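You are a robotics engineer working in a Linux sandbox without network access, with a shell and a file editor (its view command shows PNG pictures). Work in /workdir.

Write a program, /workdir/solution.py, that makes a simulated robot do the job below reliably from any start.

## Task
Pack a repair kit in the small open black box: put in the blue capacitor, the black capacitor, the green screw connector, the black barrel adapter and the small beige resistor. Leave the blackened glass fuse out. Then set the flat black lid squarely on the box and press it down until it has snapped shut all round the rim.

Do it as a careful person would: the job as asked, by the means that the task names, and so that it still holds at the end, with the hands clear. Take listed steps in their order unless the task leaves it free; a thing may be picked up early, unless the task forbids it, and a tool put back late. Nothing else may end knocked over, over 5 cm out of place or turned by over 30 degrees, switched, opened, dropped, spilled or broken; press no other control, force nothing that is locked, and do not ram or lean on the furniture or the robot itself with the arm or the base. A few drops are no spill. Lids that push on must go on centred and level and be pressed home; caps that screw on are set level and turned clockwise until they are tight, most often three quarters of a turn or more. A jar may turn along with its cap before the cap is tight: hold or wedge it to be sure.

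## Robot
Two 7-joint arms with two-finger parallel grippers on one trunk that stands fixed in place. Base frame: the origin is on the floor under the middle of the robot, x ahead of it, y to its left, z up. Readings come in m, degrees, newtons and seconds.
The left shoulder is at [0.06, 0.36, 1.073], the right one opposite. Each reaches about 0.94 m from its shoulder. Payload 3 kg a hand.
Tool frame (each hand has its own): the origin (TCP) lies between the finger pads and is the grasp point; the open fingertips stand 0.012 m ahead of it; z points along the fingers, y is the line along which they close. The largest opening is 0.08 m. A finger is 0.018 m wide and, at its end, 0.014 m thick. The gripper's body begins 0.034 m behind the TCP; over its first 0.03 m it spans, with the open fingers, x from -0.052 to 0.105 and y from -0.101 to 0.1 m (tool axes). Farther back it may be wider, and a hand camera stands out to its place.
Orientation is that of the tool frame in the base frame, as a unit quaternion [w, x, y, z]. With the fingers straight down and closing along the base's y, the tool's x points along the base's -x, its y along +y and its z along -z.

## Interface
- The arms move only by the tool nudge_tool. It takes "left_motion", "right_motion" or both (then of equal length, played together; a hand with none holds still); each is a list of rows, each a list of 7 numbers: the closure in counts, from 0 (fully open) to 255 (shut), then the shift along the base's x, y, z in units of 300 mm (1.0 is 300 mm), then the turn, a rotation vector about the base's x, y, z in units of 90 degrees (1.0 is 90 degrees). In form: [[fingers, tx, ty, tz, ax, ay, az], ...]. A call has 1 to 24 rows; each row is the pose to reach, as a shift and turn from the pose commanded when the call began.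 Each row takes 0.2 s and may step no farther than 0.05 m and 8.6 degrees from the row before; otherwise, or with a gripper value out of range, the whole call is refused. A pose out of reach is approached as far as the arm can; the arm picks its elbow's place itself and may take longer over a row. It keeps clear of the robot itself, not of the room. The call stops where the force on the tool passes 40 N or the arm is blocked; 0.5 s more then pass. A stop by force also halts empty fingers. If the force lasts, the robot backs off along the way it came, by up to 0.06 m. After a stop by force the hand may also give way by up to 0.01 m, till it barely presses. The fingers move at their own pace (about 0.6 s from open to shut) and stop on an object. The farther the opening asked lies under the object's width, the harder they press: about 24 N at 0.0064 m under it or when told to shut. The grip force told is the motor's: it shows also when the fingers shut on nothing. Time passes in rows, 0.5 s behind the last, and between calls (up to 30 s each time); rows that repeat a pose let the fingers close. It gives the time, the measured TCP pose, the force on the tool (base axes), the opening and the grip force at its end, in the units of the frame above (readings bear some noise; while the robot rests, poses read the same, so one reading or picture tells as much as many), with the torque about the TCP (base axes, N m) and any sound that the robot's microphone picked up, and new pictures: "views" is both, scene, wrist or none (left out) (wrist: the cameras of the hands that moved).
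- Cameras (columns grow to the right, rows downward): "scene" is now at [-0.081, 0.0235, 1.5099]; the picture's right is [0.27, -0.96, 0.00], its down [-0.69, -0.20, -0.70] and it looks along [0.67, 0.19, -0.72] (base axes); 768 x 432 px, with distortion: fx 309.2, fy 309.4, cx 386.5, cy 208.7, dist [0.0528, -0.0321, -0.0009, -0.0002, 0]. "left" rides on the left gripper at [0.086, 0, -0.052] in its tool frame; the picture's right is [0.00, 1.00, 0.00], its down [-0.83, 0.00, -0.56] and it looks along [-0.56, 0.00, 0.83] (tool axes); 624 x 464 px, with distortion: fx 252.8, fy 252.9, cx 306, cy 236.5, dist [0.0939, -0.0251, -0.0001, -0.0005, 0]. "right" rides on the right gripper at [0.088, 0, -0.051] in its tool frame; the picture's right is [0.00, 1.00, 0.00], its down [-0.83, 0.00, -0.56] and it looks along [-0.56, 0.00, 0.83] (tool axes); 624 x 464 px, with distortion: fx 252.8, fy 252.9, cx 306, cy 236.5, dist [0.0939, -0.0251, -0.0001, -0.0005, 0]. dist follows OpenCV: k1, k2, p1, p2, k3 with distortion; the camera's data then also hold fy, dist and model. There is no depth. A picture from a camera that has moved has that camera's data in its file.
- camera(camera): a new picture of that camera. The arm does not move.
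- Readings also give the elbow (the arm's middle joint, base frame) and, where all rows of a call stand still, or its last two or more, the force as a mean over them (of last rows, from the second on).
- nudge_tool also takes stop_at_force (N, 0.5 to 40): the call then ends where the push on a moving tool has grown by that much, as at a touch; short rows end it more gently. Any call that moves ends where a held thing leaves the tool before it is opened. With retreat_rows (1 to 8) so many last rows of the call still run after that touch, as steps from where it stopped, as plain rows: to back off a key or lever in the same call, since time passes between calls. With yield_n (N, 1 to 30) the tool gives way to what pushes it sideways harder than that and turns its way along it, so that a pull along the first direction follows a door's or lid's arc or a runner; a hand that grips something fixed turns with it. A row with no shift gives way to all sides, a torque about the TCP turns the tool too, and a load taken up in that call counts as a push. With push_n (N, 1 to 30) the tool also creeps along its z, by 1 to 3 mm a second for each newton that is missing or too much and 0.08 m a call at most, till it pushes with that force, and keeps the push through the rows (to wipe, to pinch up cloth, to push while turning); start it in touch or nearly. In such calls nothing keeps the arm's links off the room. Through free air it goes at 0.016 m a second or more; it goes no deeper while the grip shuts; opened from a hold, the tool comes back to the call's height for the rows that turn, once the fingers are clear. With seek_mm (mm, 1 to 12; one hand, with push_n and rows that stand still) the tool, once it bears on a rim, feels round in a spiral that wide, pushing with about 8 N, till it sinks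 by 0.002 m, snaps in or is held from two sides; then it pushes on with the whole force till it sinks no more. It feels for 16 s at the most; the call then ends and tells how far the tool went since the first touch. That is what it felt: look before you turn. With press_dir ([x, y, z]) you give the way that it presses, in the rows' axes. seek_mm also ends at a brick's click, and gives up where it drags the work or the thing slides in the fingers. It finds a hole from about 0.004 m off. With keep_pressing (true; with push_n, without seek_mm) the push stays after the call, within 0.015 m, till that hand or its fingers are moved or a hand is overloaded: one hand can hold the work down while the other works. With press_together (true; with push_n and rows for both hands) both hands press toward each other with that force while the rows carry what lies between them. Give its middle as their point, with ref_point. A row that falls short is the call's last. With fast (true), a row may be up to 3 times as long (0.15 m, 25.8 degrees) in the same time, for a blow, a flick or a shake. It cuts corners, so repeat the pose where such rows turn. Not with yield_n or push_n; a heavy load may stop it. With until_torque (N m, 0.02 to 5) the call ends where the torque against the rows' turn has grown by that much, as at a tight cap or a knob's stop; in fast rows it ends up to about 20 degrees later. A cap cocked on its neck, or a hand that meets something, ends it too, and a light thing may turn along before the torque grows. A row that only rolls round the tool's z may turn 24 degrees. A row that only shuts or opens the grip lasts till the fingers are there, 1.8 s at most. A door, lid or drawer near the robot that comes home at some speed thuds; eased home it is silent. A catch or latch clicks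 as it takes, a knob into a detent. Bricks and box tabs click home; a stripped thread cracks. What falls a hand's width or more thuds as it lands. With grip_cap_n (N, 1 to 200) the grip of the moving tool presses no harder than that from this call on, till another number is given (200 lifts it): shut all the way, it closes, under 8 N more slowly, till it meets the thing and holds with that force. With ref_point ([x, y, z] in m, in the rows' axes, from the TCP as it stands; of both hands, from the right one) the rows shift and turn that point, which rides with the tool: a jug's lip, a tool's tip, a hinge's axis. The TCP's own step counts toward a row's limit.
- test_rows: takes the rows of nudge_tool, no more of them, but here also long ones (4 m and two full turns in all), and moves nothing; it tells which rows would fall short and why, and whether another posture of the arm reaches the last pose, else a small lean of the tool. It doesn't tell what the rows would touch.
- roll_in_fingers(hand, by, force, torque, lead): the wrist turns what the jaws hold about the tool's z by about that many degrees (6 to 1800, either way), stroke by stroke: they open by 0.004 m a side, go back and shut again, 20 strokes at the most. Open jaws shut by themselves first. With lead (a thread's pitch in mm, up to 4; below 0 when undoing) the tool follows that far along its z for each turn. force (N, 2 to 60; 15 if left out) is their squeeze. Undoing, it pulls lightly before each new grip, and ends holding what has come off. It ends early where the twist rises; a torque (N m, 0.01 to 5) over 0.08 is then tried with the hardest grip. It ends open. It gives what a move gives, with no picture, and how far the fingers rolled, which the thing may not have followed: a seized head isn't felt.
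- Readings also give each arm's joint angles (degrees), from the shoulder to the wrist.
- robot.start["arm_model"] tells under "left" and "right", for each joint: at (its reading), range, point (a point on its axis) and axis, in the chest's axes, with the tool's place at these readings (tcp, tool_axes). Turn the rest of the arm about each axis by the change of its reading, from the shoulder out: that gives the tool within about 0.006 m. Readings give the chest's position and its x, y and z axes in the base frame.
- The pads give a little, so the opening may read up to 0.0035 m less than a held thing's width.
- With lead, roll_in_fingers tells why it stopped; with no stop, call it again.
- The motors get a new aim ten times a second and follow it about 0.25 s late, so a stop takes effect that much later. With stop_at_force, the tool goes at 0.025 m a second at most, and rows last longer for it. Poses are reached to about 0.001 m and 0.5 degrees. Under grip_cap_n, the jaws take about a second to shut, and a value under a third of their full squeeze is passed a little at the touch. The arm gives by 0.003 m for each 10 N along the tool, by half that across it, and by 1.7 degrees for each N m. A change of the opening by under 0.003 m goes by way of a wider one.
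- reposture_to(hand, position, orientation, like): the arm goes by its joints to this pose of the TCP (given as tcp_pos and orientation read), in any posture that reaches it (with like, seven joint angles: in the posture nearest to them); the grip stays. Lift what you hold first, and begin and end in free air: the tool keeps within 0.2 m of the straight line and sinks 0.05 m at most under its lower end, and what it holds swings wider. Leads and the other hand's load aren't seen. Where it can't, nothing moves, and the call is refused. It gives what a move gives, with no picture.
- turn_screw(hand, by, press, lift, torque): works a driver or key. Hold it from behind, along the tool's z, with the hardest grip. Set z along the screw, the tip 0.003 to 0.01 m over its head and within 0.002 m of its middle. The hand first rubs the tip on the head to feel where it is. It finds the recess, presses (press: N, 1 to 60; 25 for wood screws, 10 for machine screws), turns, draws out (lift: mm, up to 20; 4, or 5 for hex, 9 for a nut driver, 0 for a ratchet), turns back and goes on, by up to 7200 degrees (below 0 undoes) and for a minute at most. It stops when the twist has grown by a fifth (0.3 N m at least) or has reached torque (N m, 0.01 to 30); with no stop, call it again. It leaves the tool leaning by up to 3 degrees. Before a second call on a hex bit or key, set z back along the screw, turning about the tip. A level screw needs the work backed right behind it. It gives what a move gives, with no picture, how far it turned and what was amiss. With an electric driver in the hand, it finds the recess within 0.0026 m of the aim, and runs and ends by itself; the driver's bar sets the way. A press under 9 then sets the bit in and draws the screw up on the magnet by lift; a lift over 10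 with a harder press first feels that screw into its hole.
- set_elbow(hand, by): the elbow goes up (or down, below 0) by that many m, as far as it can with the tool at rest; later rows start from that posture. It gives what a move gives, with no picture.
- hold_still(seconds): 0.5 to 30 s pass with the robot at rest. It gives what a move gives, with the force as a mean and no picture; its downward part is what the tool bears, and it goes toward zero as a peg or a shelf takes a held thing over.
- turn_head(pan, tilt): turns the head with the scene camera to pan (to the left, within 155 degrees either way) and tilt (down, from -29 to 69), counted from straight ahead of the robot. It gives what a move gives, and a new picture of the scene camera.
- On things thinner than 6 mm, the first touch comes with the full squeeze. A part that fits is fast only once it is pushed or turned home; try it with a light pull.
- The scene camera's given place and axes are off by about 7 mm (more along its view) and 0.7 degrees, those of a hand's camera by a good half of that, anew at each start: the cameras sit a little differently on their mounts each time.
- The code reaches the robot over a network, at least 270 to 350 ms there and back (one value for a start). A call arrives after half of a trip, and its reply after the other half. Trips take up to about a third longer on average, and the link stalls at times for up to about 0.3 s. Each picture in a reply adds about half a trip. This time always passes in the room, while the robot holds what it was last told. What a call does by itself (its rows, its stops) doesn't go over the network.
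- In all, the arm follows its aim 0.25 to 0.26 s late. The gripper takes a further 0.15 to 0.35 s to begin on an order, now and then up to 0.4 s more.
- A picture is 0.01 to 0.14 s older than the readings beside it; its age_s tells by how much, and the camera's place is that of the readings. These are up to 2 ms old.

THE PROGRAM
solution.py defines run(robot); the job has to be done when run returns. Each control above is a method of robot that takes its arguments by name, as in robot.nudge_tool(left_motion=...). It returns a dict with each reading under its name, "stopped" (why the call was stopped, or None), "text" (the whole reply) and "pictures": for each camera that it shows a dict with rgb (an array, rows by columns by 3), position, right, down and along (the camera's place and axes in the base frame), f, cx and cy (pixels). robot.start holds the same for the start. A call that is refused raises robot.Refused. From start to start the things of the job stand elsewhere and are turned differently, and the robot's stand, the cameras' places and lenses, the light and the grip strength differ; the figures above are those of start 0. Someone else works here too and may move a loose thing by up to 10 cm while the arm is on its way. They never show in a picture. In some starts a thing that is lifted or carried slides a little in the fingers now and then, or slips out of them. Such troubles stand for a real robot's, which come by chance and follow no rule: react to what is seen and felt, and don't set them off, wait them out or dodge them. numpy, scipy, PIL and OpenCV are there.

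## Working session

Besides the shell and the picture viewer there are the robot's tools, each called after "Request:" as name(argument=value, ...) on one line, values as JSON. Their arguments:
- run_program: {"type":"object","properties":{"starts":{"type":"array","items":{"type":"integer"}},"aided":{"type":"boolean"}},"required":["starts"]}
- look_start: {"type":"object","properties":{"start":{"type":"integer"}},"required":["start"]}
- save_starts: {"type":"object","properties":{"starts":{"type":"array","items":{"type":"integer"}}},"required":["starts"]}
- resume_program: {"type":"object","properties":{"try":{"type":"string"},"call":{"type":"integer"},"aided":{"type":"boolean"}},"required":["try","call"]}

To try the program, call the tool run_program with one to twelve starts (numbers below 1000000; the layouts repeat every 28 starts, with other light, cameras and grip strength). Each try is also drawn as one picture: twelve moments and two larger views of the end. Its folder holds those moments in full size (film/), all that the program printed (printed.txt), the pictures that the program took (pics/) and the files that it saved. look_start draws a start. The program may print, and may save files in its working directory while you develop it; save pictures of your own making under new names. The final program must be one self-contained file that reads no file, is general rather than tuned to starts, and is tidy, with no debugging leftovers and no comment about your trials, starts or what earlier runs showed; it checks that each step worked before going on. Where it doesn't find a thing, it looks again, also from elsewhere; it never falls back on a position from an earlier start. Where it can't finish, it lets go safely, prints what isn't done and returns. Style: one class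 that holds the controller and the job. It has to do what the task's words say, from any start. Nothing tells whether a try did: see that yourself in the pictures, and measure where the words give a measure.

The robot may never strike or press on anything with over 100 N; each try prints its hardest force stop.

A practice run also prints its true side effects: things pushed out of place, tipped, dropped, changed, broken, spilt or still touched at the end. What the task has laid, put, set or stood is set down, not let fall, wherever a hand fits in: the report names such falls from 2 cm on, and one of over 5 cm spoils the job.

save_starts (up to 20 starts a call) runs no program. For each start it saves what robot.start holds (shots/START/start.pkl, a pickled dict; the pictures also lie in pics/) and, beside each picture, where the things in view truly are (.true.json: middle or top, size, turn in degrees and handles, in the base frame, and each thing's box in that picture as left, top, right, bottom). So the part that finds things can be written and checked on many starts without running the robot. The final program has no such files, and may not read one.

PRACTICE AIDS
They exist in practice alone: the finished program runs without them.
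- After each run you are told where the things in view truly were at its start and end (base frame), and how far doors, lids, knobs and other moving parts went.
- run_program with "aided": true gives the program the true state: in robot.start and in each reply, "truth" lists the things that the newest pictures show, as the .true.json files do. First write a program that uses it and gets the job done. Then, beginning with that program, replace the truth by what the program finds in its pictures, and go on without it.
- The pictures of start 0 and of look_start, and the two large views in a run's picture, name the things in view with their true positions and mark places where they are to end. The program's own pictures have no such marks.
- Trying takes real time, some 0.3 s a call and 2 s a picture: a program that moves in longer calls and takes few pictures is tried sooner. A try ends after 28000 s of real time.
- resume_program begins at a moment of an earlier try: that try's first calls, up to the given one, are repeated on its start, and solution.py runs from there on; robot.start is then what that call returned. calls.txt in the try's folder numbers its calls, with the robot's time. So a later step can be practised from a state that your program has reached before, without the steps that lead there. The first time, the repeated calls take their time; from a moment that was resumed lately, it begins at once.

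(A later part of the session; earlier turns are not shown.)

```bash
cd /workdir && sed -n 420,790p solution.py
```

```text
    def fit_part(self, view, name, pixel, unknown):
        """Match a small thing's outline to the edges round a pixel: its place, and how well it fits."""
        shape, cell, half = self.SHAPES[name], 0.00033, 110
        level = self.table + shape.size[2] / 2
        spot = self.unproject(view, pixel, level)[0]
        span = np.arange(-half, half + 1) * cell
        pixels = self.project(view, self.cuboid(spot[0] + span, spot[1] + span, [level]))
        plan = self.sample(view.contrast[shape.colour], pixels).reshape(len(span), -1)
        plan = cv2.morphologyEx(plan, cv2.MORPH_CLOSE, np.ones((13, 13))).ravel()  # bridges a printed stripe
        plan[self.sample(unknown, pixels, 1.0) > 0] = np.nan
        yaws, ways = np.arange(0, 180, 3), self.turn(np.arange(0, 360, 7.5))[:, :2, 0]
        rays = self.body(name) @ self.turn(yaws).transpose(0, 2, 1) + [*spot[:2], self.table] - view.eye
        shown = (view.eye + rays * (level - view.eye[2]) / rays[..., 2:] - spot)[..., :2]
        radii = ((shown @ ways.T).max(1)[..., None] / np.maximum(ways @ ways.T, 1e-3)).min(1)
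        blur = 0.001 + 0.6 * np.linalg.norm(spot - view.eye) / view.lens[0, 0]
        offsets = self.cuboid(*[range(-12, 13, 2)] * 2, [0])[:, :2]

        def values(radii):
            cells = np.clip(np.round(radii[..., None] * ways / cell), 12 - half, half - 12) + half
            return plan[np.int32(cells @ [len(span), 1] + (offsets @ [len(span), 1])[:, None, None])]

        full = max(np.nanpercentile(plan, 98) - np.nanmedian(plan), 0.4)
        steps = (values(radii - blur) - values(radii + blur)) / full
        scores = np.nan_to_num(np.sqrt(steps.clip(0, 1)), nan=0.35).mean(2)
        offset, yaw = np.unravel_index(scores.argmax(), scores.shape)
        place, score = np.r_[spot[:2] + offsets[offset] * cell, self.table, yaws[yaw]], scores.max()
        if name in self.SHADES:
            core = self.placed(self.bulk(name) * [0.35, 0.6, 0] + [0, 0, shape.size[2] / 2], place)
            shade = np.percentile(self.sample(view.shade, self.project(view, core), 1.0), 35)
            score -= 0.4 * max(abs(np.log((shade + 0.01) / self.SHADES[name])) - 0.25, 0)
        return place, score

    def blobs(self, view, colour, covered):
        """Middle pixels of the patches of a colour that may be small things lying on the table."""
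        mask = ndimage.binary_opening(ndimage.binary_closing(view.masks[colour]) & ~covered)
        _, labels, stats, middles = cv2.connectedComponentsWithStats(mask.astype(np.uint8))
        middles = np.nan_to_num(middles)
        spots = self.unproject(view, middles, self.table)
        depths = (spots - view.eye) @ view.axes[:, 2]
        areas = stats[:, cv2.CC_STAT_AREA] * (depths / view.lens[0, 0]) ** 2
        rings = self.project(view, spots[:, None] + 0.028 * self.turn(np.arange(0, 360, 15))[:, :, 0])
        foreign = ~(view.wood | view.masks["blue"] | view.hidden | covered)
        likely = ((areas > 4e-5) & (areas < 1.2e-3) & (self.sample(foreign, rings).mean(1) < 0.45)
                  & (self.apart(spots, view.eye) < 1.3 * (view.eye[2] - self.table))
                  & (depths > 0.095) & (spots[:, 0] > self.NEAREST))
        likely[labels[ndimage.binary_dilation(view.hidden)]] = False
        return middles[likely][:8]

    def scan(self, view):
        """The places of all the things that a view shows on the table.

        They are noted if the camera is right above the thing, or if it is new or has moved.
        """
        found, covered = {}, np.zeros_like(view.hidden)

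        def fits_in(name, place):
            return self.clearance(place[None, :3], found) > self.SHAPES[name].size[1] / 3

        def accept(name, place):
            known = self.places.setdefault(name, place)
            place[3] = known[3] + self.wrap(place[3] - known[3], 180)
            if self.apart(place, view.eye) < 0.03 or self.apart(place, known) > 0.006:
                self.places[name] = place
            found[name] = place
            covered[self.silhouette(view, self.placed(self.body(name), place), 2)] = True

        held = [arm.load.name for arm in self.arms if arm.load]
        slabs = {name: self.find_slab(view, name) for name in ("box", "lid") if name not in held}
        for name, (place, share) in sorted(slabs.items(), key=lambda slab: -slab[1][1]):
            if share > 0.68 and fits_in(name, place):
                accept(name, place)
        for name in (slabs.keys() & self.places.keys()) - found.keys():
            if self.bare(view, name, self.places[name]) < 0.05:
                covered |= self.silhouette(view, self.placed(self.body(name), self.places[name]), 2)
        for colour in view.masks:
            names = [name for name, shape in self.SHAPES.items() if shape.colour == colour]
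            fits = [[self.fit_part(view, name, pixel, view.hidden | covered) for name in names]
                    for pixel in self.blobs(view, colour, covered)]
            gains = np.reshape([max(score - 0.54, 0) ** 2 * fits_in(name, place) for row in fits
                                for name, (place, score) in zip(names, row)], (-1, len(names)))
            pairs = zip(*linear_sum_assignment(gains, maximize=True))
            for row, k in sorted(pairs, key=lambda pair: -gains[pair]):
                name, place = names[k], fits[row][k][0]
                if gains[row, k] > gains[row].max() / 2 and name not in held and fits_in(name, place):
                    accept(name, place)
        return found

    def orient_lid(self, view):
        """Turn the lid's own frame so that its knob lies where the view shows it."""
        length, width = self.KNOB.size
        area = self.cuboid(self.KNOB.x + np.linspace(-0.65, 0.65, 40) * length,
                           np.linspace(-0.65, 0.65, 40) * width, [0.7 * self.KNOB.top])
        relief = ndimage.gaussian_gradient_magnitude(view.grey, 1.2)

        def roughness(place):
            return self.sample(relief, self.project(view, self.placed(area, place))).mean()

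        place = self.places["lid"]
        self.places["lid"] = max(place, np.r_[place[:3], place[3] + 180, -place[4:]], key=roughness)

    # ------------------------------------------------------------------ moving

    def call(self, control, **arguments):
        """Use one of the robot's controls and note what it reads."""
        if self.clock > self.deadline:
            raise TimeoutError("the time allowed has run out")
        try:
            reply = getattr(self.robot, control)(**arguments)
        except self.robot.Refused as refusal:
            raise RuntimeError(f"the robot refused: {refusal}") from refusal
        self.note(reply)
        return reply

    def note(self, reply):
        """Keep a reply's readings, and listen for the lid."""
        self.clock = reply.get("clock", self.clock)
        self.snapped |= any("heard" in line and "snap" in line for line in reply["text"].splitlines())
        for arm in self.arms:
            if f"{arm.hand}_tcp_pos" in reply:
                tool = Rotation.from_quat(np.roll(reply[f"{arm.hand}_orientation"], -1)).as_matrix()
                arm.pose = self.wound(arm, self.pose_of(reply[f"{arm.hand}_tcp_pos"], tool))
                arm.width = reply[f"{arm.hand}_gripper_width"]
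                arm.contorted = (np.abs(reply[f"{arm.hand}_joint angles"])[:5:2] > [100, 100, 140]).any()

    def nudge(self, arm, steps, touch=None):
        """Play shifts and turns; with touch (N), stop at a contact and tell whether there was one."""
        arguments = {f"{arm.hand}_motion": [[arm.closure, *step] for step in np.round(steps, 6).tolist()]}
        if touch:
            arguments["stop_at_force"] = touch
        stopped = self.call("nudge_tool", **arguments)["stopped"]
        if arm.load and arm.width < arm.load.width / 2:
            name = arm.load.name
            self.note_fall(arm)
            raise RuntimeError(f"the {name} has slipped out")
        if stopped and not (touch and "as was asked" in stopped):
            raise RuntimeError(f"the {arm.hand} hand was stopped: {stopped}")
        return bool(stopped)

    def move(self, arm, pose, step=0.024, touch=None):
        """Go straight to a pose, or as near as the arm reaches; tell whether it touched."""
        way = self.wound(arm, pose) - arm.pose
        count = int(max(np.linalg.norm(way[:3]) / step, np.linalg.norm(way[3:]) / 7)) + 1
        path = arm.pose + np.outer(np.linspace(0, 1, count + 1), way)
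        for _ in range(3):
            excess = np.maximum(self.strain(arm, path[1:])[0] + 0.002, 0) / self.apart(path[1:], arm.shoulder)
            path[1:, :2] -= excess[:, None] * (path[1:, :2] - arm.shoulder[:2])
        for first in range(0, count, 24):
            origin, poses = path[first], path[first + 1:first + 25]
            turns = Rotation.from_matrix(self.tool_axes(poses) @ self.tool_axes(origin).T).as_rotvec()
            if self.nudge(arm, np.c_[(poses - origin)[:, :3] / 0.3, turns / (np.pi / 2)], touch):
                return True
            miss = arm.pose - poses[-1]
            if not touch and (np.linalg.norm(miss[:3]) > 0.008 or np.abs(self.wrap(miss[3:])).max() > 4):
                raise RuntimeError(f"the {arm.hand} hand has not arrived")
        return False

    def settle(self, arm, pose, tolerance):
        """Come to a nearby pose, to within a level distance if the arm can."""
        for _ in range(3):
            if self.apart(pose, arm.pose) < tolerance and abs(self.wrap(pose[3] - arm.pose[3])) < 700 * tolerance:
                return
            self.move(arm, pose)
        if self.apart(pose, arm.pose) > 0.004:
            raise RuntimeError(f"the {arm.hand} hand falls short of its aim")

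    def lower(self, arm, pose, beyond=0.0):
        """Come down on a pose, or feel the way to some depth beyond it; tell whether it touched."""
        if not beyond:
            return self.move(arm, pose, 0.0035, touch=4)
        way = pose - arm.pose
        near = pose - np.r_[way[:3] * min(0.004 / np.linalg.norm(way[:3]), 1), 0, 0, 0]
        return self.lower(arm, near) or self.move(arm, pose - beyond * self.RISE, 0.001, touch=3)

    def set_opening(self, arm, opening, wait=True):
        """Open or shut the fingers, at once or during the next move."""
        arm.closure = int(np.clip(round(255 * (1 - opening / self.OPEN)), 0, 255))
        if wait:
            self.nudge(arm, np.zeros((1, 6)))

    def carried(self, arm, points):
        """Points of the held thing's own frame in the tool frame."""
        return points @ arm.load.axes.T + arm.load.origin

    def safe_height(self, arm, pose):
        """The height at which a hand that is turned like this, and its load, pass over the box."""
        points = self.fingers(0)[0]
        if arm.load:
            points = np.vstack([points, self.carried(arm, self.bulk(arm.load.name))])
        tallest = self.SHAPES["box"].size[2] + self.KNOB.top * self.snapped
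        return self.table + tallest + 0.011 - (points @ self.tool_axes(pose)[2]).min()

    def over(self, arm, pose):
        """The pose from which the hand comes in along its fingers."""
        along = self.tool_axes(pose)[:, 2]
        return pose + np.r_[along * max(self.safe_height(arm, pose) - pose[2], 0.01) / along[2], 0, 0, 0]

    def rise(self, arm, height):
        """Go straight up to a height, if the hand is lower."""
        if arm.pose[2] < height - 0.004:
            self.move(arm, np.r_[arm.pose[:2], height, arm.pose[3:]], 0.012)

    def travel(self, arm, pose, opening=None):
        """Go to a pose over the top of all things, with the other hand out of the way."""
        for other in self.arms:
            if other is not arm:
                self.park(other)
        arm.parked = False
        height = max(self.safe_height(arm, arm.pose), self.safe_height(arm, pose))
        self.rise(arm, height)
        if opening:
            self.set_opening(arm, opening, wait=False)
        self.move(arm, np.r_[pose[:2], max(pose[2], height), pose[3:]], 0.013 if arm.load else 0.024)

    def park(self, arm):
        """Take a hand up and to its own side; a contorted arm goes there by way of its first posture."""
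        spot = np.array([0.5, 0.38 * arm.side, self.table + 0.24])
        if arm.contorted:
            with suppress(RuntimeError):
                self.rise(arm, self.table + 0.13)
            self.call("reposture_to", hand=arm.hand, position=spot.tolist(), orientation=[0, 0, 1, 0], like=arm.rest)
        if not arm.parked:
            yaw = arm.pose[3] - self.bearing(arm, arm.pose) + self.bearing(arm, spot)
            self.rise(arm, self.table + 0.09)
            self.move(arm, np.r_[spot, yaw, 0, 0])
            arm.parked = True

    # ------------------------------------------------------------------ looking

    def picture(self, arm):
        """A new picture from an arm's camera."""
        return self.call("camera", camera=arm.hand)["pictures"][arm.hand]

    def look(self, arm):
        """What an arm's camera shows past the fingers and their load."""
        view = self.make_view(arm, self.picture(arm))
        if arm.load:
            view.hidden |= self.silhouette(view, self.carried(arm, self.bulk(arm.load.name))
                                           @ view.tool.T + view.tcp, 6)
        return view

    def go_look(self, arm, x, y, height):
        """Put an arm's camera over a spot, looking straight down past the open fingers.

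        The fingers then slant. They point sideways, and outward only where the reach needs it,
        since the wrist is ill-behaved in line with the forearm.
        """
        if arm.contorted:
            self.park(arm)
        eye = np.array([x, y, self.table + height])
        outward = np.interp(self.apart(eye, arm.shoulder), (0.76, 0.92), (110, 160))
        pose = np.r_[eye, self.bearing(arm, eye) - outward * arm.side, 34, 0]
        pose[:3] -= self.tool_axes(pose) @ arm.eye
        self.travel(arm, pose, self.OPEN)

    def viewer(self, place):
        """The arm to look at a place with: the one at work, unless the other is much nearer."""
        return min(self.arms, key=lambda arm: self.apart(place, arm.shoulder) + 0.1 * arm.parked)

    def inspect(self, name, arm=None):
        """Follow a thing from its last place till it is seen from right above; give that view or None."""
        close = 0.17 if name in self.PARTS else 0.2
        height = close
        for _ in range(4):
            guess = self.places[name]
            viewer = arm or self.viewer(guess)
            self.go_look(viewer, *guess[:2], height)
            view = self.look(viewer)
            if name in self.scan(view):
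                if self.apart(self.places[name], guess) < 0.02:
                    return view
                height = close
            elif height == close:
                height = 0.32
            else:
                break
        return None

    def search(self, name, arm=None):
        """Look for a thing at its last place and then all over the table; give a view of it or None."""
        view = name in self.places and self.inspect(name, arm)
        for viewer, (x, y, height) in product(sorted(self.arms, key=lambda a: a.parked), self.VIEWPOINTS):
            if not view:
                self.go_look(viewer, x, y * viewer.side, height)
                view = name in self.scan(self.look(viewer)) and self.inspect(name, arm)
        return view or None

    def find(self, name, arm=None):
        """A view from right above a thing that has to be on the table."""
        view = self.search(name, arm)
        if not view:
            raise RuntimeError(f"the {name} is not to be found")
        return view

    def glance(self, arm, name):
        """Take a last look at a thing before reaching for it; give its place as it seems from here."""
        place, view = self.places[name], self.look(arm)
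        found = self.scan(view)
        if name not in found and self.bare(view, name, place) > (0.4 if name in self.PARTS else 0.05):
            raise RuntimeError(f"the {name} is no longer where it was")
        return found.get(name, place)

    def feel_table(self, arm, view):
        """Find the table's exact height by touching a bare spot near the middle of a view."""
        room = ndimage.distance_transform_edt(view.wood)
        rows, columns = np.indices(room.shape)
        merit = np.minimum(room, 45) - 0.1 * np.hypot(columns - view.lens[0, 2], rows - view.lens[1, 2])
        spot = self.unproject(view, np.unravel_index(merit.argmax(), merit.shape)[::-1], self.table)[0]
        pose = np.r_[spot + self.TIP * self.UP, self.bearing(arm, spot) - 150 * arm.side, 0, 0]
        self.travel(arm, pose + 0.07 * self.RISE, 0.02)
        if self.bare(self.look(arm), "resistor", np.r_[spot, pose[3] + 90]) < 0.8:
            raise RuntimeError("the spot to feel the table at is not bare")
        if not self.move(arm, pose - 0.04 * self.RISE, 0.003, touch=3):
            raise RuntimeError("the table is not where it seemed to be")
        self.move(arm, arm.pose + 0.004 * self.RISE)
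        if not self.move(arm, arm.pose - 0.008 * self.RISE, 0.0008, touch=2.5):
            raise RuntimeError("the table is not where it was felt")
        self.table = arm.pose[2] - self.TIP - 0.0003

    def explore(self):
        """True up both hand cameras, feel the table and note what lies on it."""
        for arm in self.arms:
            pictures = []
            for x, y, height in self.VIEWPOINTS:
                self.go_look(arm, x, y * arm.side, height)
                pictures.append(self.picture(arm))
                if len(pictures) > 1 and self.calibrate(arm, [self.make_view(arm, p) for p in pictures]):
                    break
            views = [self.make_view(arm, picture) for picture in pictures]
            if arm is self.arms[0]:
                self.feel_table(arm, views[0])
            for view in views:
                self.scan(view)

    # ------------------------------------------------------------------ grasping

    def part_grasps(self, name):
        """Ways to grip a small part: across it or by its ends, and aslant if need be."""
        shape, place = self.SHAPES[name], self.places[name]
        length, width, height = shape.size
        ways = [(skew, skew, width, width, length, abs(skew) / 8 + 3 * name.endswith("capacitor"))
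                for skew in range(-48, 49, 12)]
        ways.append((90, 0, shape.ends, shape.span, width, 1 + 600 * (shape.span - length)))
        for (angle, skew, grip, gap, side, cost), flip, pitch, back in product(
                ways, (0, 180), (0, 12, 24, 35, 45), (0, 0.3, 0.5)):
            yaw, lean, slant = place[3] + angle + flip, np.radians(pitch), np.radians(abs(skew))
            ahead = 0.006 * np.sin(lean) + back * side
            lift = max(0.0015, height / 2 - 0.004) + self.TIP * np.cos(lean) + 0.009 * np.sin(lean)
            spot = self.placed(np.array([ahead, 0, lift]), np.r_[place[:3], yaw])
            yield Record(pose=np.r_[spot, yaw, pitch, 0], width=grip, skew=skew, feel=0.0,
                         opening=gap * np.cos(slant) + side * np.sin(slant) + 0.011,
                         cost=cost + pitch / 15 + 10 * back)

    def slab_grasps(self, name):
        """Ways to grip the box by a wall, or the lid by its knob, and aslant if need be."""
        place, (length, width, height) = self.places[name], self.SHAPES[name].size
        for quarter, pitch, skew in product(range(4), (0, 12, 24, 35, 42), (0, 14, -14, 28, -28)):
            tool = self.turn(*place[3:]) @ self.turn(90 * quarter + skew, pitch) @ self.FINGERS_DOWN
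            slack = 0.012 + 0.02 * np.sin(np.radians(abs(skew)))
            if name == "lid":
                lean, gap = np.radians(pitch), self.KNOB.size[1 - quarter % 2]
                lift = height + 0.0008 + self.TIP * np.cos(lean) + 0.009 * np.sin(lean)
                yield Record(pose=self.pose_of(self.placed(np.array([self.KNOB.x, 0, lift]), place), tool),
                             opening=gap + slack, width=gap, skew=skew, feel=0.012,
                             cost=pitch + 4 * abs(skew) + (0, 6, 3, 6)[quarter])
                continue
            along, across = (width, length) if quarter % 2 else (length, width)
            for side, end in product((-1, 1), (0, 1)):
                spot = np.array([end * (along / 2 - 0.023), side * (across - self.WALL) / 2, height - 0.001])
                yield Record(pose=self.pose_of(self.placed(spot, place + [0, 0, 0, 90 * quarter]), tool),
                             opening=0.006 + slack, width=self.WALL, skew=skew, feel=0.0,
```

```bash
cd /workdir && sed -n 790,1140p solution.py
```

```text
                             opening=0.006 + slack, width=self.WALL, skew=skew, feel=0.0,
                             cost=pitch / 15 + abs(skew) / 2 + end + quarter % 2)

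    def choose_grasp(self, name):
        """The easiest grasp that an arm reaches and that keeps clear of the other things."""
        palm = self.cuboid(np.linspace(-0.052, 0.105, 14), np.linspace(-0.1, 0.1, 17), [-0.034])
        grasps = list(self.part_grasps(name) if name in self.PARTS else self.slab_grasps(name))
        poses, options = np.array([grasp.pose for grasp in grasps]), []
        for arm in self.arms:
            stretch, twist = self.strain(arm, poses)
            options += [Record(**vars(grasp), arm=arm, strain=250 * max(far + 0.015, 0) + 0.3 * arm.parked
                               + 0.002 * abs(self.wound(arm, grasp.pose)[3] - arm.pose[3]))
                        for grasp, far, turned in zip(grasps, stretch, twist) if far < -0.001 and turned < 0]
        if not options:
            raise RuntimeError(f"the {name} is out of reach")
        others = {other: place for other, place in self.places.items()
                  if self.apart(place, self.places[name]) > 0.011}

        def cost(grasp):
            hand = np.vstack([*self.fingers(grasp.opening), palm])
            swept = np.vstack([hand - back * self.UP for back in (0, 0.012, 0.024)])
            room = self.clearance(swept @ self.tool_axes(grasp.pose).T + grasp.pose[:3], others)
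            misses = sum(self.apart(grasp.pose, pose) < 0.005 and abs(self.wrap(grasp.pose[3] - pose[3], 180)) < 8
                         for pose in self.missed)
            return grasp.cost + grasp.strain + 1500 * max(0.004 - room, 0) + 2 * misses

        return min(options, key=cost)

    def take(self, name):
        """Grip a thing that has just been seen, and give the arm that holds it."""
        grasp, place = self.choose_grasp(name), self.places[name]
        arm = grasp.arm
        self.travel(arm, self.over(arm, grasp.pose), grasp.opening)
        if not self.fallen and self.apart(self.glance(arm, name), place) > 0.006:
            raise RuntimeError(f"the {name} has been moved")
        self.settle(arm, self.over(arm, grasp.pose), 0.002)
        self.missed.append(grasp.pose)
        if self.lower(arm, grasp.pose, grasp.feel):
            if arm.pose[2] > grasp.pose[2] + 0.005:
                raise RuntimeError(f"something is in the way of the {name}")
            self.move(arm, arm.pose + 0.001 * self.RISE)
        self.set_opening(arm, 0)
        if not max(grasp.width - 0.0028, 0.0008) < arm.width < grasp.width + 0.002:
            raise RuntimeError(f"the fingers have not got hold of the {name}")
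        self.missed.pop()
        tool = self.tool_axes(arm.pose)
        arm.load = Record(name=name, width=arm.width, grasp=grasp, origin=(place[:3] - arm.pose[:3]) @ tool,
                          axes=tool.T @ self.turn(grasp.skew) @ self.turn(*place[3:]))
        arm.load.origin[1] = ((place[:3] - grasp.pose[:3]) @ self.tool_axes(grasp.pose))[1]
        arm.load.home = self.fallen.home if self.fallen else self.load_place(arm)
        self.fallen = None
        return arm

    def load_place(self, arm):
        """Where the held thing is now."""
        tool = self.tool_axes(arm.pose)
        x, y, _ = tool @ arm.load.axes[:, 0]
        return np.r_[arm.pose[:3] + tool @ arm.load.origin, np.degrees(np.arctan2(y, x))]

    def pose_for(self, arm, place):
        """The pose at which the held thing lies level at a place, whichever way round is easier."""
        def effort(pose):
            stretch, twist = self.strain(arm, pose)
            return (twist > 0) + 10 * max(stretch + 0.01, 0) + 1e-4 * abs(self.wound(arm, pose)[3] - arm.pose[3])

        tools = (self.turn(place[3] + flip) @ arm.load.axes.T for flip in (0, 180))
        return min((self.pose_of(place[:3] - tool @ arm.load.origin, tool) for tool in tools), key=effort)

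    def release(self, arm, opening):
        """Let go of the load and draw the hand up."""
        arm.load = None
        self.set_opening(arm, opening)
        self.rise(arm, self.safe_height(arm, arm.pose))

    def set_down(self, arm, pose):
        """Lower the load on to the table at a pose and let go."""
        self.lower(arm, pose, 0.003)
        self.places[arm.load.name] = self.load_place(arm) * [1, 1, 0, 1] + [0, 0, self.table, 0]
        self.release(arm, arm.load.grasp.opening)

    def beyond_range(self, name, spots):
        """How much too far away spots are for a thing; the box has to be in range of both hands."""
        ranges = [self.apart(spots, arm.shoulder) for arm in self.arms]
        return (np.max if name == "box" else np.min)(ranges, axis=0) - self.RANGES.get(name, self.REACH)

    def bring_near(self, name):
        """See a thing from close above, after drawing it in if it is too far to work on."""
        view = self.find(name)
        if name == "lid":
            self.orient_lid(view)
        place = self.places[name]
        if self.beyond_range(name, place) < 0:
            return
        shifts = self.cuboid(np.arange(-0.33, 0.03, 0.008), np.arange(-0.3, 0.3, 0.008), [0])
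        front = min(other[0] for other in self.places.values()) - 0.03
        shifts = shifts[(self.beyond_range(name, place[:3] + shifts) < -0.01) & (place[0] + shifts[:, 0] > front)]
        if not len(shifts):
            raise RuntimeError(f"there is no room to bring the {name} within reach")
        bulk = self.placed(self.bulk(name), place)
        room = self.clearance(bulk + shifts[:, None], self.places, name)
        shift = shifts[np.argmax(np.minimum(room, 0.035) - 0.12 * np.linalg.norm(shifts, axis=1))]
        swept = np.vstack([bulk + share * shift for share in np.linspace(0, 1, 20)])
        lift = 0.005 if self.clearance(swept, self.places, name) > 0.004 else 0.025
        arm = self.take(name)
        goal = arm.pose + np.r_[shift, 0, 0, 0]
        self.rise(arm, goal[2] + lift)
        self.move(arm, goal + lift * self.RISE, 0.012)
        self.set_down(arm, goal)
        self.find(name, arm)
        if self.beyond_range(name, self.places[name]) > 0:
            raise RuntimeError(f"the {name} is still too far away")

    def put_back(self, arm):
        """Set the load down where it came from; the box, open or shut, stays where it is."""
        if arm.load.name == "box" or self.snapped:
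            pose = np.r_[arm.pose[:2], min(arm.load.grasp.pose[2], arm.pose[2] - 0.001), arm.pose[3:]]
        else:
            pose = self.pose_for(arm, arm.load.home)
            self.travel(arm, pose)
        self.set_down(arm, pose)

    def recover(self):
        """After a failed step: put back what is held, and free the hand."""
        self.box_ready = False
        arm = min(self.arms, key=lambda arm: arm.parked)
        if arm.load:
            self.put_back(arm)
        else:
            self.release(arm, arm.width + 0.006 * (arm.closure == 255))
        self.troubled = False

    # ------------------------------------------------------------------ packing

    def in_box(self, place):
        """A place in the box's frame, on its floor."""
        box = self.places["box"]
        return np.r_[((place[:3] - box[:3]) @ self.turn(box[3]))[:2], self.FLOOR, place[3] - box[3]]

    def note_fall(self, arm):
        """Note where a thing that has slipped out has come down, and whether that may be in the box."""
        name, place = arm.load.name, self.load_place(arm)
        distance = self.clearance(place[None, :3], {"box": self.places["box"] + [0, 0, 0.02, 0]})
        if name == "lid" and distance < 0.09:
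            self.fallen = arm.load
        if name in self.PARTS and distance < 0.04:
            self.contents[name] = self.in_box(place)
        place[2], arm.load = self.table, None
        self.places[name] = place

    def choose_slot(self, arm, opening, failed):
        """The best place of the hand, in the box's frame, for setting the held part down."""
        name, box = arm.load.name, self.places["box"]
        length, width, height = self.SHAPES["box"].size
        cavity = np.array([length, width]) / 2 - self.WALL
        spots = self.cuboid(np.arange(-0.036, 0.0361, 0.0015), np.arange(-0.024, 0.0241, 0.002), [0])
        options = []
        for yaw in range(0, 360, 90):
            tool = self.tool_axes(np.array([0, 0, 0, yaw, 0, 0]))
            body, bulk = (self.carried(arm, points) @ tool.T for points in (self.body(name), self.bulk(name)))
            fingers = np.vstack(self.fingers(opening)) @ tool.T
            slots = spots + (self.FLOOR - min(body[:, 2].min(), fingers[:, 2].min())) * self.UP
            fingers = fingers[fingers[:, 2] + slots[0, 2] < height + 0.001]
            to_walls = (cavity - np.abs(np.vstack([bulk, fingers]) + slots[:, None])[..., :2]).min((1, 2))
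            to_parts = self.clearance(np.vstack([body, fingers]) + slots[:, None], self.contents)
            poses = np.c_[self.placed(slots, box), np.tile([box[3] + yaw, 0, 0], (len(slots), 1))]
            stretch, twist = self.strain(arm, poses)
            x, y, _ = tool @ arm.load.axes[:, 0]
            askew = abs(self.wrap(np.degrees(np.arctan2(y, x)) - self.PARTS[name][2], 180)) / 90
            costs = (6000 * np.maximum(0.0025 * (1 + len(failed)) - to_walls, 0)
                     + 1500 * np.maximum(0.002 - to_parts, 0) + 2 * askew
                     + 300 * self.apart(slots + body.mean(0), np.array(self.PARTS[name]))
                     + 0.002 * abs(self.wound(arm, poses[0])[3] - arm.pose[3])
                     + 1000 * ((stretch > -0.003) | (twist > 0)))
            for slot in failed:
                costs += 3000 * np.maximum(0.005 * len(failed) - self.apart(slots, slot), 0)
            options.append((costs.min(), np.r_[slots[costs.argmin()], yaw]))
        return min(options, key=lambda option: option[0])[1]

    def slot_pose(self, slot):
        """The pose of the hand at a place in the box's frame."""
        box = self.places["box"]
        return np.r_[self.placed(slot[:3], box), box[3] + slot[3], 0, 0]

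    def pack(self, name):
        """Pick a part up and set it down in the box, as deep as the fingers get in."""
        self.look_over_box()
        if name in self.contents:
            return
        self.bring_near(name)
        arm = self.take(name)
        opening, failed = arm.load.grasp.width + 0.004, []
        highest = min(self.SHAPES["box"].size[2] - self.FLOOR - self.SHAPES[name].size[2], 0.017)
        for _ in range(4):
            slot = self.choose_slot(arm, opening, failed)
            box = self.places["box"]
            self.travel(arm, self.slot_pose(slot))
            seen = self.glance(arm, "box")
            if self.apart(seen, box) > 0.006:
                if self.beyond_range("box", seen) > 0:
                    raise RuntimeError("the box has been moved out of reach")
                continue
            if failed:
                self.places["box"] = seen
            pose = self.slot_pose(slot)
            self.settle(arm, self.over(arm, pose), 0.001)
            self.lower(arm, pose, 0.001)
            if arm.pose[2] - pose[2] < highest:
                self.contents[name] = self.in_box(self.load_place(arm))
                del self.places[name]
                self.release(arm, opening)
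                return
            failed.append(slot)
        raise RuntimeError(f"the {name} finds no free spot in the box")

    def look_over_box(self):
        """Have the box within reach; a part in doubt counts as packed only if it is nowhere on the table."""
        if self.box_ready:
            return
        self.bring_near("box")
        for name in self.contents.keys() & self.places.keys():
            if self.search(name):
                del self.contents[name]
            else:
                print(f"The {name} is nowhere on the table, so it is taken to be in the box.")
                del self.places[name]
        self.box_ready = True

    # ------------------------------------------------------------------ closing

    def measure_lid(self, arm):
        """See how the lid sits in the fingers, against the bare table where it lay."""
        self.travel(arm, self.pose_for(arm, arm.load.home))
        view = self.make_view(arm, self.picture(arm))
        corners = self.carried(arm, self.body("lid")) @ view.tool.T + view.tcp
        knob = view.tcp + view.tool @ [0, 0, self.TIP]
        turn, shift, hits = self.align(view, [corners], knob, [0.003, 0.003, 0.0002, 0.004, 0.004, 0.04],
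                                       (24, 12, 6, 3, 2))
        if hits.mean() < 0.6:
            raise RuntimeError("the lid does not sit squarely in the fingers")
        origin = (view.tcp + view.tool @ arm.load.origin - knob) @ turn.T + knob + shift
        arm.load.origin = (origin - view.tcp) @ view.tool
        arm.load.axes = view.tool.T @ turn @ view.tool @ arm.load.axes

    def retrieve_lid(self):
        """Take a lid that has fallen on the box or by it, and lay it where it was."""
        middle = (self.places["box"] + self.places["lid"][:4]) / 2
        arm = self.viewer(middle)
        self.go_look(arm, *middle[:2], 0.22)
        view = self.look(arm)
        self.places["lid"] = self.fit_fallen_lid(view)
        self.orient_lid(view)
        self.put_back(self.take("lid"))

    def press_lid_on(self, arm, offset):
        """Lay the held lid level on the rim, at a small offset from where it seems centred, and press."""
        self.measure_lid(arm)
        box, rim = self.places["box"], np.r_[offset, self.SHAPES["box"].size[2], 0]
        seat = self.pose_for(arm, box + rim)
        self.travel(arm, seat + np.r_[0.06 * self.turn(seat[3])[:, 0], 0, 0, 0])
        self.places["box"] = self.glance(arm, "box")
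        if self.apart(self.places["box"], box) > 0.006:
            raise RuntimeError("the box has been moved")
        seat = self.pose_for(arm, self.places["box"] + rim)
        self.travel(arm, seat)
        self.move(arm, seat + 0.006 * self.RISE)
        self.settle(arm, seat + 0.006 * self.RISE, 0.0006)
        if not self.move(arm, seat - 0.004 * self.RISE, 0.0006, touch=3) or arm.pose[2] > seat[2] + 0.006:
            raise RuntimeError("the lid does not come down on the rim")
        self.move(arm, arm.pose - 0.028 * self.RISE, 0.0012, touch=24)

    def put_lid_on(self):
        """Set the lid on the box and press it home by its knob."""
        if self.fallen and not self.snapped:
            self.retrieve_lid()
        if self.snapped:
            return
        self.look_over_box()
        self.bring_near("lid")
        arm = self.take("lid")
        for offset in ((0, 0), (0.0015, 0), (-0.0015, 0), (0, 0.0015), (0, -0.0015)):
            self.press_lid_on(arm, offset)
            if self.snapped:
                self.places["lid"] = self.load_place(arm)
                self.release(arm, arm.load.grasp.opening)
                return
        raise RuntimeError("the lid does not snap")

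    def press_rim(self):
        """Press on the lid's corners away from the knob, and feel that they are down."""
        arm = min(self.arms, key=lambda arm: arm.parked)
        lid = np.r_[self.places["box"][:3], self.places["lid"][3]]
        top = self.SHAPES["box"].size[2] + self.SHAPES["lid"].size[2]
        yaw = lid[3] + 90 * round((arm.pose[3] - lid[3]) / 90)
        for side in (-1, 1):
            pose = np.r_[self.placed(np.array([0.032, 0.016 * side, top + self.TIP]), lid), yaw, 0, 0]
            self.travel(arm, pose, 0.001)
            self.move(arm, pose + 0.003 * self.RISE)
            touched = self.move(arm, pose - 0.02 * self.RISE, 0.001, touch=16)
            if not touched or arm.pose[2] > pose[2] + 0.002:
                raise RuntimeError("the lid is not down all round")

    # ------------------------------------------------------------------ the job

    def persist(self, step, *arguments):
        """Try a step until it works; tell whether it did."""
        for _ in range(self.ATTEMPTS):
            try:
                if self.troubled:
                    self.recover()
                step(*arguments)
                return True
            except RuntimeError as trouble:
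                print(f"Setback: {trouble}.")
                self.troubled = True
        return False

    def fill_box(self):
        """Pack all the parts; tell whether they are in."""
        for _ in range(2):
            for name in self.PARTS:
                if not self.persist(self.look_over_box):
                    return False
                self.persist(self.pack, name)
            self.box_ready = False
            if self.persist(self.look_over_box) and len(self.contents) == len(self.PARTS):
                return True
        return False

    def work(self):
        """Do the job and leave the hands clear."""
        views = [self.make_view(arm, self.robot.start["pictures"][arm.hand]) for arm in self.arms]
        self.table = self.estimate_table(views)
        try:
            closed = (self.persist(self.explore) and self.fill_box()
                      and self.persist(self.put_lid_on) and self.persist(self.press_rim))
        except TimeoutError as trouble:
            print(f"Giving up: {trouble}.")
            closed, self.troubled = False, True
        self.deadline = np.inf
        for arm in self.arms:
            self.persist(self.park, arm)
        for name in self.PARTS.keys() - self.contents.keys():
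            print(f"Not done: the {name} is not in the box.")
        print("The kit is packed and the lid is shut." if closed else "Not done: the lid is not shut.")


def run(robot):
    """Do the job."""
    KitPacker(robot).work()
```

Request:
run_program(starts=[100,101,102,103,104,105,106,107,108,109])

```text
start 100: the program ran to its end; ended at 302 s after 141 calls; force stops 0; side effects: none; picture: runs/033_start100/film.png
truly, at the start (base frame, m): capacitor middle [0.7, 0.137, 0.748], turned 0.0 degrees; project box middle [0.745, -0.064, 0.756], turned -130.0 degrees; capacitor middle [0.79, 0.138, 0.748], turned 0.0 degrees; screw connector middle [0.593, 0.242, 0.745], turned -117.0 degrees; barrel adapter middle [0.66, -0.088, 0.746], turned 0.0 degrees; small resistor middle [0.716, 0.248, 0.744], turned 135.0 degrees; project box lid middle [0.75, -0.17, 0.744], turned 0.0 degrees; blackened fuse middle [0.88, -0.08, 0.743], turned 0.0 degrees
truly, at the end (base frame, m): capacitor middle [0.696, 0.038, 0.752], turned 140.0 degrees; project box middle [0.714, 0.029, 0.756], turned -131.0 degrees; capacitor middle [0.726, 0.012, 0.752], turned 140.0 degrees; screw connector middle [0.714, 0.025, 0.749], turned 139.0 degrees; barrel adapter middle [0.723, 0.042, 0.754], turned -38.0 degrees; small resistor middle [0.696, 0.007, 0.748], turned 50.0 degrees; microfibre cloth middle [0.761, 0.471, 0.743]
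The kit is packed and the lid is shut.

start 101: the program ran to its end; ended at 317 s after 142 calls; force stops 0; side effects: none; picture: runs/033_start101/film.png
truly, at the start (base frame, m): capacitor middle [0.75, 0.187, 0.748], turned 0.0 degrees; project box middle [0.603, -0.005, 0.756], turned 171.0 degrees; capacitor middle [0.84, 0.188, 0.748], turned 0.0 degrees; screw connector middle [0.658, -0.101, 0.745], turned 177.0 degrees; barrel adapter middle [0.71, -0.038, 0.746], turned 0.0 degrees; small resistor middle [0.668, 0.186, 0.744], turned 163.0 degrees; project box lid middle [0.8, -0.12, 0.744], turned 0.0 degrees
truly, at the end (base frame, m): project box middle [0.603, -0.005, 0.756], turned 171.0 degrees; microfibre cloth middle [0.811, 0.521, 0.743]; project box lid middle [0.603, -0.005, 0.778], turned -9.0 degrees
The black capacitor is nowhere on the table, so it is taken to be in the box.
The kit is packed and the lid is shut.

start 102: the program ran to its end; ended at 284 s after 129 calls; force stops 0; side effects: none; picture: runs/033_start102/film.png
truly, at the start (base frame, m): capacitor middle [0.7, 0.137, 0.748], turned 0.0 degrees; project box middle [0.769, 0.033, 0.756], turned -13.0 degrees; capacitor middle [0.79, 0.138, 0.748], turned 0.0 degrees; screw connector middle [0.695, -0.054, 0.745], turned -19.0 degrees; barrel adapter middle [0.66, -0.088, 0.746], turned 0.0 degrees; small resistor middle [0.799, 0.234, 0.744], turned -166.0 degrees; project box lid middle [0.75, -0.17, 0.744], turned 0.0 degrees; microfibre cloth middle [0.761, 0.471, 0.743]; blackened fuse middle [0.88, -0.08, 0.743], turned 0.0 degrees
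truly, at the end (base frame, m): capacitor middle [0.707, 0.004, 0.752], turned 80.0 degrees; project box middle [0.711, 0.021, 0.756], turned -11.0 degrees; capacitor middle [0.714, 0.038, 0.752], turned 79.0 degrees; screw connector middle [0.713, 0.021, 0.749], turned 79.0 degrees; barrel adapter middle [0.692, 0.024, 0.754], turned 79.0 degrees; small resistor middle [0.736, 0.015, 0.748], turned 170.0 degrees; microfibre cloth middle [0.761, 0.471, 0.743]
Setback: the box is no longer where it was.
The kit is packed and the lid is shut.

start 103: the program ran to its end; ended at 266 s after 116 calls; force stops 0; side effects: none; picture: runs/033_start103/film.png
truly, at the start (base frame, m): capacitor middle [0.7, 0.137, 0.748], turned 0.0 degrees; project box middle [0.702, 0.05, 0.756], turned -2.0 degrees; capacitor middle [0.79, 0.138, 0.748], turned 0.0 degrees; screw connector middle [0.83, 0.088, 0.745], turned 21.0 degrees; barrel adapter middle [0.66, -0.088, 0.746], turned 0.0 degrees; small resistor middle [0.743, 0.29, 0.744], turned -172.0 degrees; project box lid middle [0.75, -0.17, 0.744], turned 0.0 degrees; microfibre cloth middle [0.761, 0.471, 0.743]; blackened fuse middle [0.88, -0.08, 0.743], turned 0.0 degrees
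truly, at the end (base frame, m): capacitor middle [0.701, 0.069, 0.752], turned 91.0 degrees; project box middle [0.705, 0.049, 0.756], turned 0.0 degrees; capacitor middle [0.703, 0.031, 0.752], turned 90.0 degrees; screw connector middle [0.7, 0.049, 0.749], turned 90.0 degrees; barrel adapter middle [0.722, 0.047, 0.754], turned -95.0 degrees; small resistor middle [0.678, 0.049, 0.748], turned -179.0 degrees; microfibre cloth middle [0.761, 0.47, 0.743]; project box lid middle [0.705, 0.049, 0.778], turned 0.0 degrees
The kit is packed and the lid is shut.

start 104: the program ran to its end; ended at 315 s after 137 calls; force stops 0; side effects: none; picture: runs/033_start104/film.png
truly, at the start (base frame, m): capacitor middle [0.75, 0.087, 0.748], turned 0.0 degrees; project box middle [0.617, 0.026, 0.756], turned -39.0 degrees; capacitor middle [0.84, 0.088, 0.748], turned 0.0 degrees; screw connector middle [0.704, -0.046, 0.745], turned 174.0 degrees; barrel adapter middle [0.71, -0.138, 0.746], turned 0.0 degrees; small resistor middle [0.644, 0.218, 0.744], turned -8.0 degrees; microfibre cloth middle [0.811, 0.421, 0.743]; project box lid middle [0.8, -0.22, 0.744], turned 0.0 degrees
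truly, at the end (base frame, m): capacitor middle [0.604, 0.01, 0.752], turned 51.0 degrees; project box middle [0.618, 0.029, 0.756], turned -39.0 degrees; capacitor middle [0.629, 0.043, 0.752], turned 142.0 degrees; screw connector middle [0.621, 0.021, 0.753], turned -11.0 degrees; barrel adapter middle [0.597, 0.046, 0.751], turned -128.0 degrees; small resistor middle [0.639, 0.011, 0.748], turned -39.0 degrees; microfibre cloth middle [0.811, 0.421, 0.743]; project box lid middle [0.618, 0.029, 0.778], turned -40.0 degrees
The kit is packed and the lid is shut.

start 105: the program ran to its end; ended at 315 s after 143 calls; force stops 0; side effects: none; picture: runs/033_start105/film.png
truly, at the start (base frame, m): capacitor middle [0.7, 0.187, 0.748], turned 0.0 degrees; project box middle [0.758, 0.1, 0.756], turned -56.0 degrees; capacitor middle [0.79, 0.188, 0.748], turned 0.0 degrees; screw connector middle [0.755, -0.045, 0.745], turned -76.0 degrees; barrel adapter middle [0.66, -0.038, 0.746], turned 0.0 degrees; small resistor middle [0.557, 0.304, 0.744], turned -131.0 degrees; project box lid middle [0.75, -0.12, 0.744], turned 0.0 degrees; microfibre cloth middle [0.761, 0.521, 0.743]; blackened fuse middle [0.88, -0.03, 0.743], turned 0.0 degrees
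truly, at the end (base frame, m): capacitor middle [0.644, 0.086, 0.752], turned 36.0 degrees; project box middle [0.659, 0.098, 0.756], turned -55.0 degrees; capacitor middle [0.675, 0.107, 0.752], turned 35.0 degrees; screw connector middle [0.661, 0.094, 0.749], turned 34.0 degrees; barrel adapter middle [0.649, 0.111, 0.754], turned 36.0 degrees; small resistor middle [0.673, 0.077, 0.751], turned -55.0 degrees; microfibre cloth middle [0.761, 0.521, 0.743]; project box lid middle [0.659, 0.098, 0.778], turned -56.0 degrees
The kit is packed and the lid is shut.

start 106: the program ran to its end; ended at 294 s after 133 calls; force stops 0; side effects: none; picture: runs/033_start106/film.png
truly, at the start (base frame, m): capacitor middle [0.7, 0.137, 0.748], turned 0.0 degrees; project box middle [0.918, 0.072, 0.756], turned -22.0 degrees; capacitor middle [0.79, 0.138, 0.748], turned 0.0 degrees; screw connector middle [0.61, -0.073, 0.745], turned -88.0 degrees; barrel adapter middle [0.66, -0.088, 0.746], turned 0.0 degrees; small resistor middle [0.823, 0.198, 0.744], turned -21.0 degrees; project box lid middle [0.75, -0.17, 0.744], turned 0.0 degrees; microfibre cloth middle [0.761, 0.471, 0.743]; blackened fuse middle [0.88, -0.08, 0.743], turned 0.0 degrees
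truly, at the end (base frame, m): capacitor middle [0.713, -0.006, 0.752], turned 68.0 degrees; project box middle [0.716, 0.013, 0.756], turned -22.0 degrees; capacitor middle [0.729, 0.031, 0.752], turned -112.0 degrees; screw connector middle [0.722, 0.01, 0.749], turned -112.0 degrees; barrel adapter middle [0.702, 0.02, 0.754], turned 74.0 degrees; small resistor middle [0.742, 0.003, 0.751], turned -22.0 degrees; microfibre cloth middle [0.761, 0.471, 0.743]
The kit is packed and the lid is shut.

start 107: the program ran to its end; ended at 503 s after 245 calls; force stops 0; side effects: none; picture: runs/033_start107/film.png
truly, at the start (base frame, m): capacitor middle [0.75, 0.187, 0.748], turned 0.0 degrees; project box middle [0.717, 0.043, 0.756], turned 179.0 degrees; capacitor middle [0.84, 0.188, 0.748], turned 0.0 degrees; screw connector middle [0.682, 0.301, 0.745], turned -105.0 degrees; barrel adapter middle [0.71, -0.038, 0.746], turned 0.0 degrees; small resistor middle [0.768, 0.226, 0.744], turned 178.0 degrees; project box lid middle [0.8, -0.12, 0.744], turned 0.0 degrees; microfibre cloth middle [0.811, 0.521, 0.743]
truly, at the end (base frame, m): capacitor middle [0.688, 0.078, 0.752], turned 1.0 degrees; project box middle [0.69, 0.062, 0.756], turned -180.0 degrees; capacitor middle [0.685, 0.057, 0.752], turned 90.0 degrees; screw connector middle [0.686, 0.062, 0.765], turned -93.0 degrees; barrel adapter middle [0.717, 0.062, 0.751], turned 90.0 degrees; small resistor middle [0.662, 0.07, 0.748], turned -152.0 degrees; microfibre cloth middle [0.811, 0.521, 0.743]; project box lid middle [0.69, 0.062, 0.778], turned 0.0 degrees
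Setback: the box is no longer where it was.
Setback: the barrel adapter finds no free spot in the box.
Setback: the resistor finds no free spot in the box.
Setback: the resistor finds no free spot in the box.
The kit is packed and the lid is shut.

start 108: the program ran to its end; ended at 299 s after 136 calls; force stops 0; side effects: none; picture: runs/033_start108/film.png
truly, at the start (base frame, m): capacitor middle [0.75, 0.187, 0.748], turned 0.0 degrees; project box middle [0.615, -0.053, 0.756], turned -145.0 degrees; capacitor middle [0.84, 0.188, 0.748], turned 0.0 degrees; screw connector middle [0.594, 0.267, 0.745], turned -63.0 degrees; barrel adapter middle [0.71, -0.038, 0.746], turned 0.0 degrees; small resistor middle [0.95, 0.249, 0.744], turned 130.0 degrees; project box lid middle [0.8, -0.12, 0.744], turned 0.0 degrees; microfibre cloth middle [0.811, 0.521, 0.743]; blackened fuse middle [0.93, -0.03, 0.743], turned 0.0 degrees
truly, at the end (base frame, m): capacitor middle [0.601, -0.039, 0.752], turned 125.0 degrees; project box middle [0.614, -0.054, 0.756], turned -145.0 degrees; capacitor middle [0.626, -0.075, 0.752], turned 125.0 degrees; screw connector middle [0.612, -0.057, 0.749], turned -56.0 degrees; barrel adapter middle [0.632, -0.051, 0.75], turned 39.0 degrees; small resistor middle [0.593, -0.07, 0.748], turned 34.0 degrees; project box lid middle [0.614, -0.054, 0.778], turned 35.0 degrees; microfibre cloth middle [0.811, 0.521, 0.743]
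The kit is packed and the lid is shut.

start 109: the program ran to its end; ended at 326 s after 150 calls; force stops 0; side effects: none; picture: runs/033_start109/film.png
truly, at the start (base frame, m): capacitor middle [0.7, 0.087, 0.748], turned 0.0 degrees; project box middle [0.682, -0.001, 0.756], turned -47.0 degrees; capacitor middle [0.79, 0.088, 0.748], turned 0.0 degrees; screw connector middle [0.716, 0.165, 0.745], turned 59.0 degrees; barrel adapter middle [0.66, -0.138, 0.746], turned 0.0 degrees; small resistor middle [0.918, 0.207, 0.744], turned 15.0 degrees; project box lid middle [0.75, -0.22, 0.744], turned 0.0 degrees; blackened fuse middle [0.88, -0.13, 0.743], turned 0.0 degrees
truly, at the end (base frame, m): capacitor middle [0.591, 0.035, 0.752], turned 43.0 degrees; project box middle [0.601, 0.047, 0.756], turned -47.0 degrees; capacitor middle [0.618, 0.058, 0.752], turned 44.0 degrees; screw connector middle [0.604, 0.044, 0.749], turned 44.0 degrees; barrel adapter middle [0.582, 0.066, 0.751], turned -137.0 degrees; small resistor middle [0.609, 0.025, 0.748], turned 44.0 degrees; microfibre cloth middle [0.761, 0.421, 0.743]; project box lid middle [0.601, 0.047, 0.778], turned -47.0 degrees
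Setback: the box is no longer where it was.
The kit is packed and the lid is shut.
```

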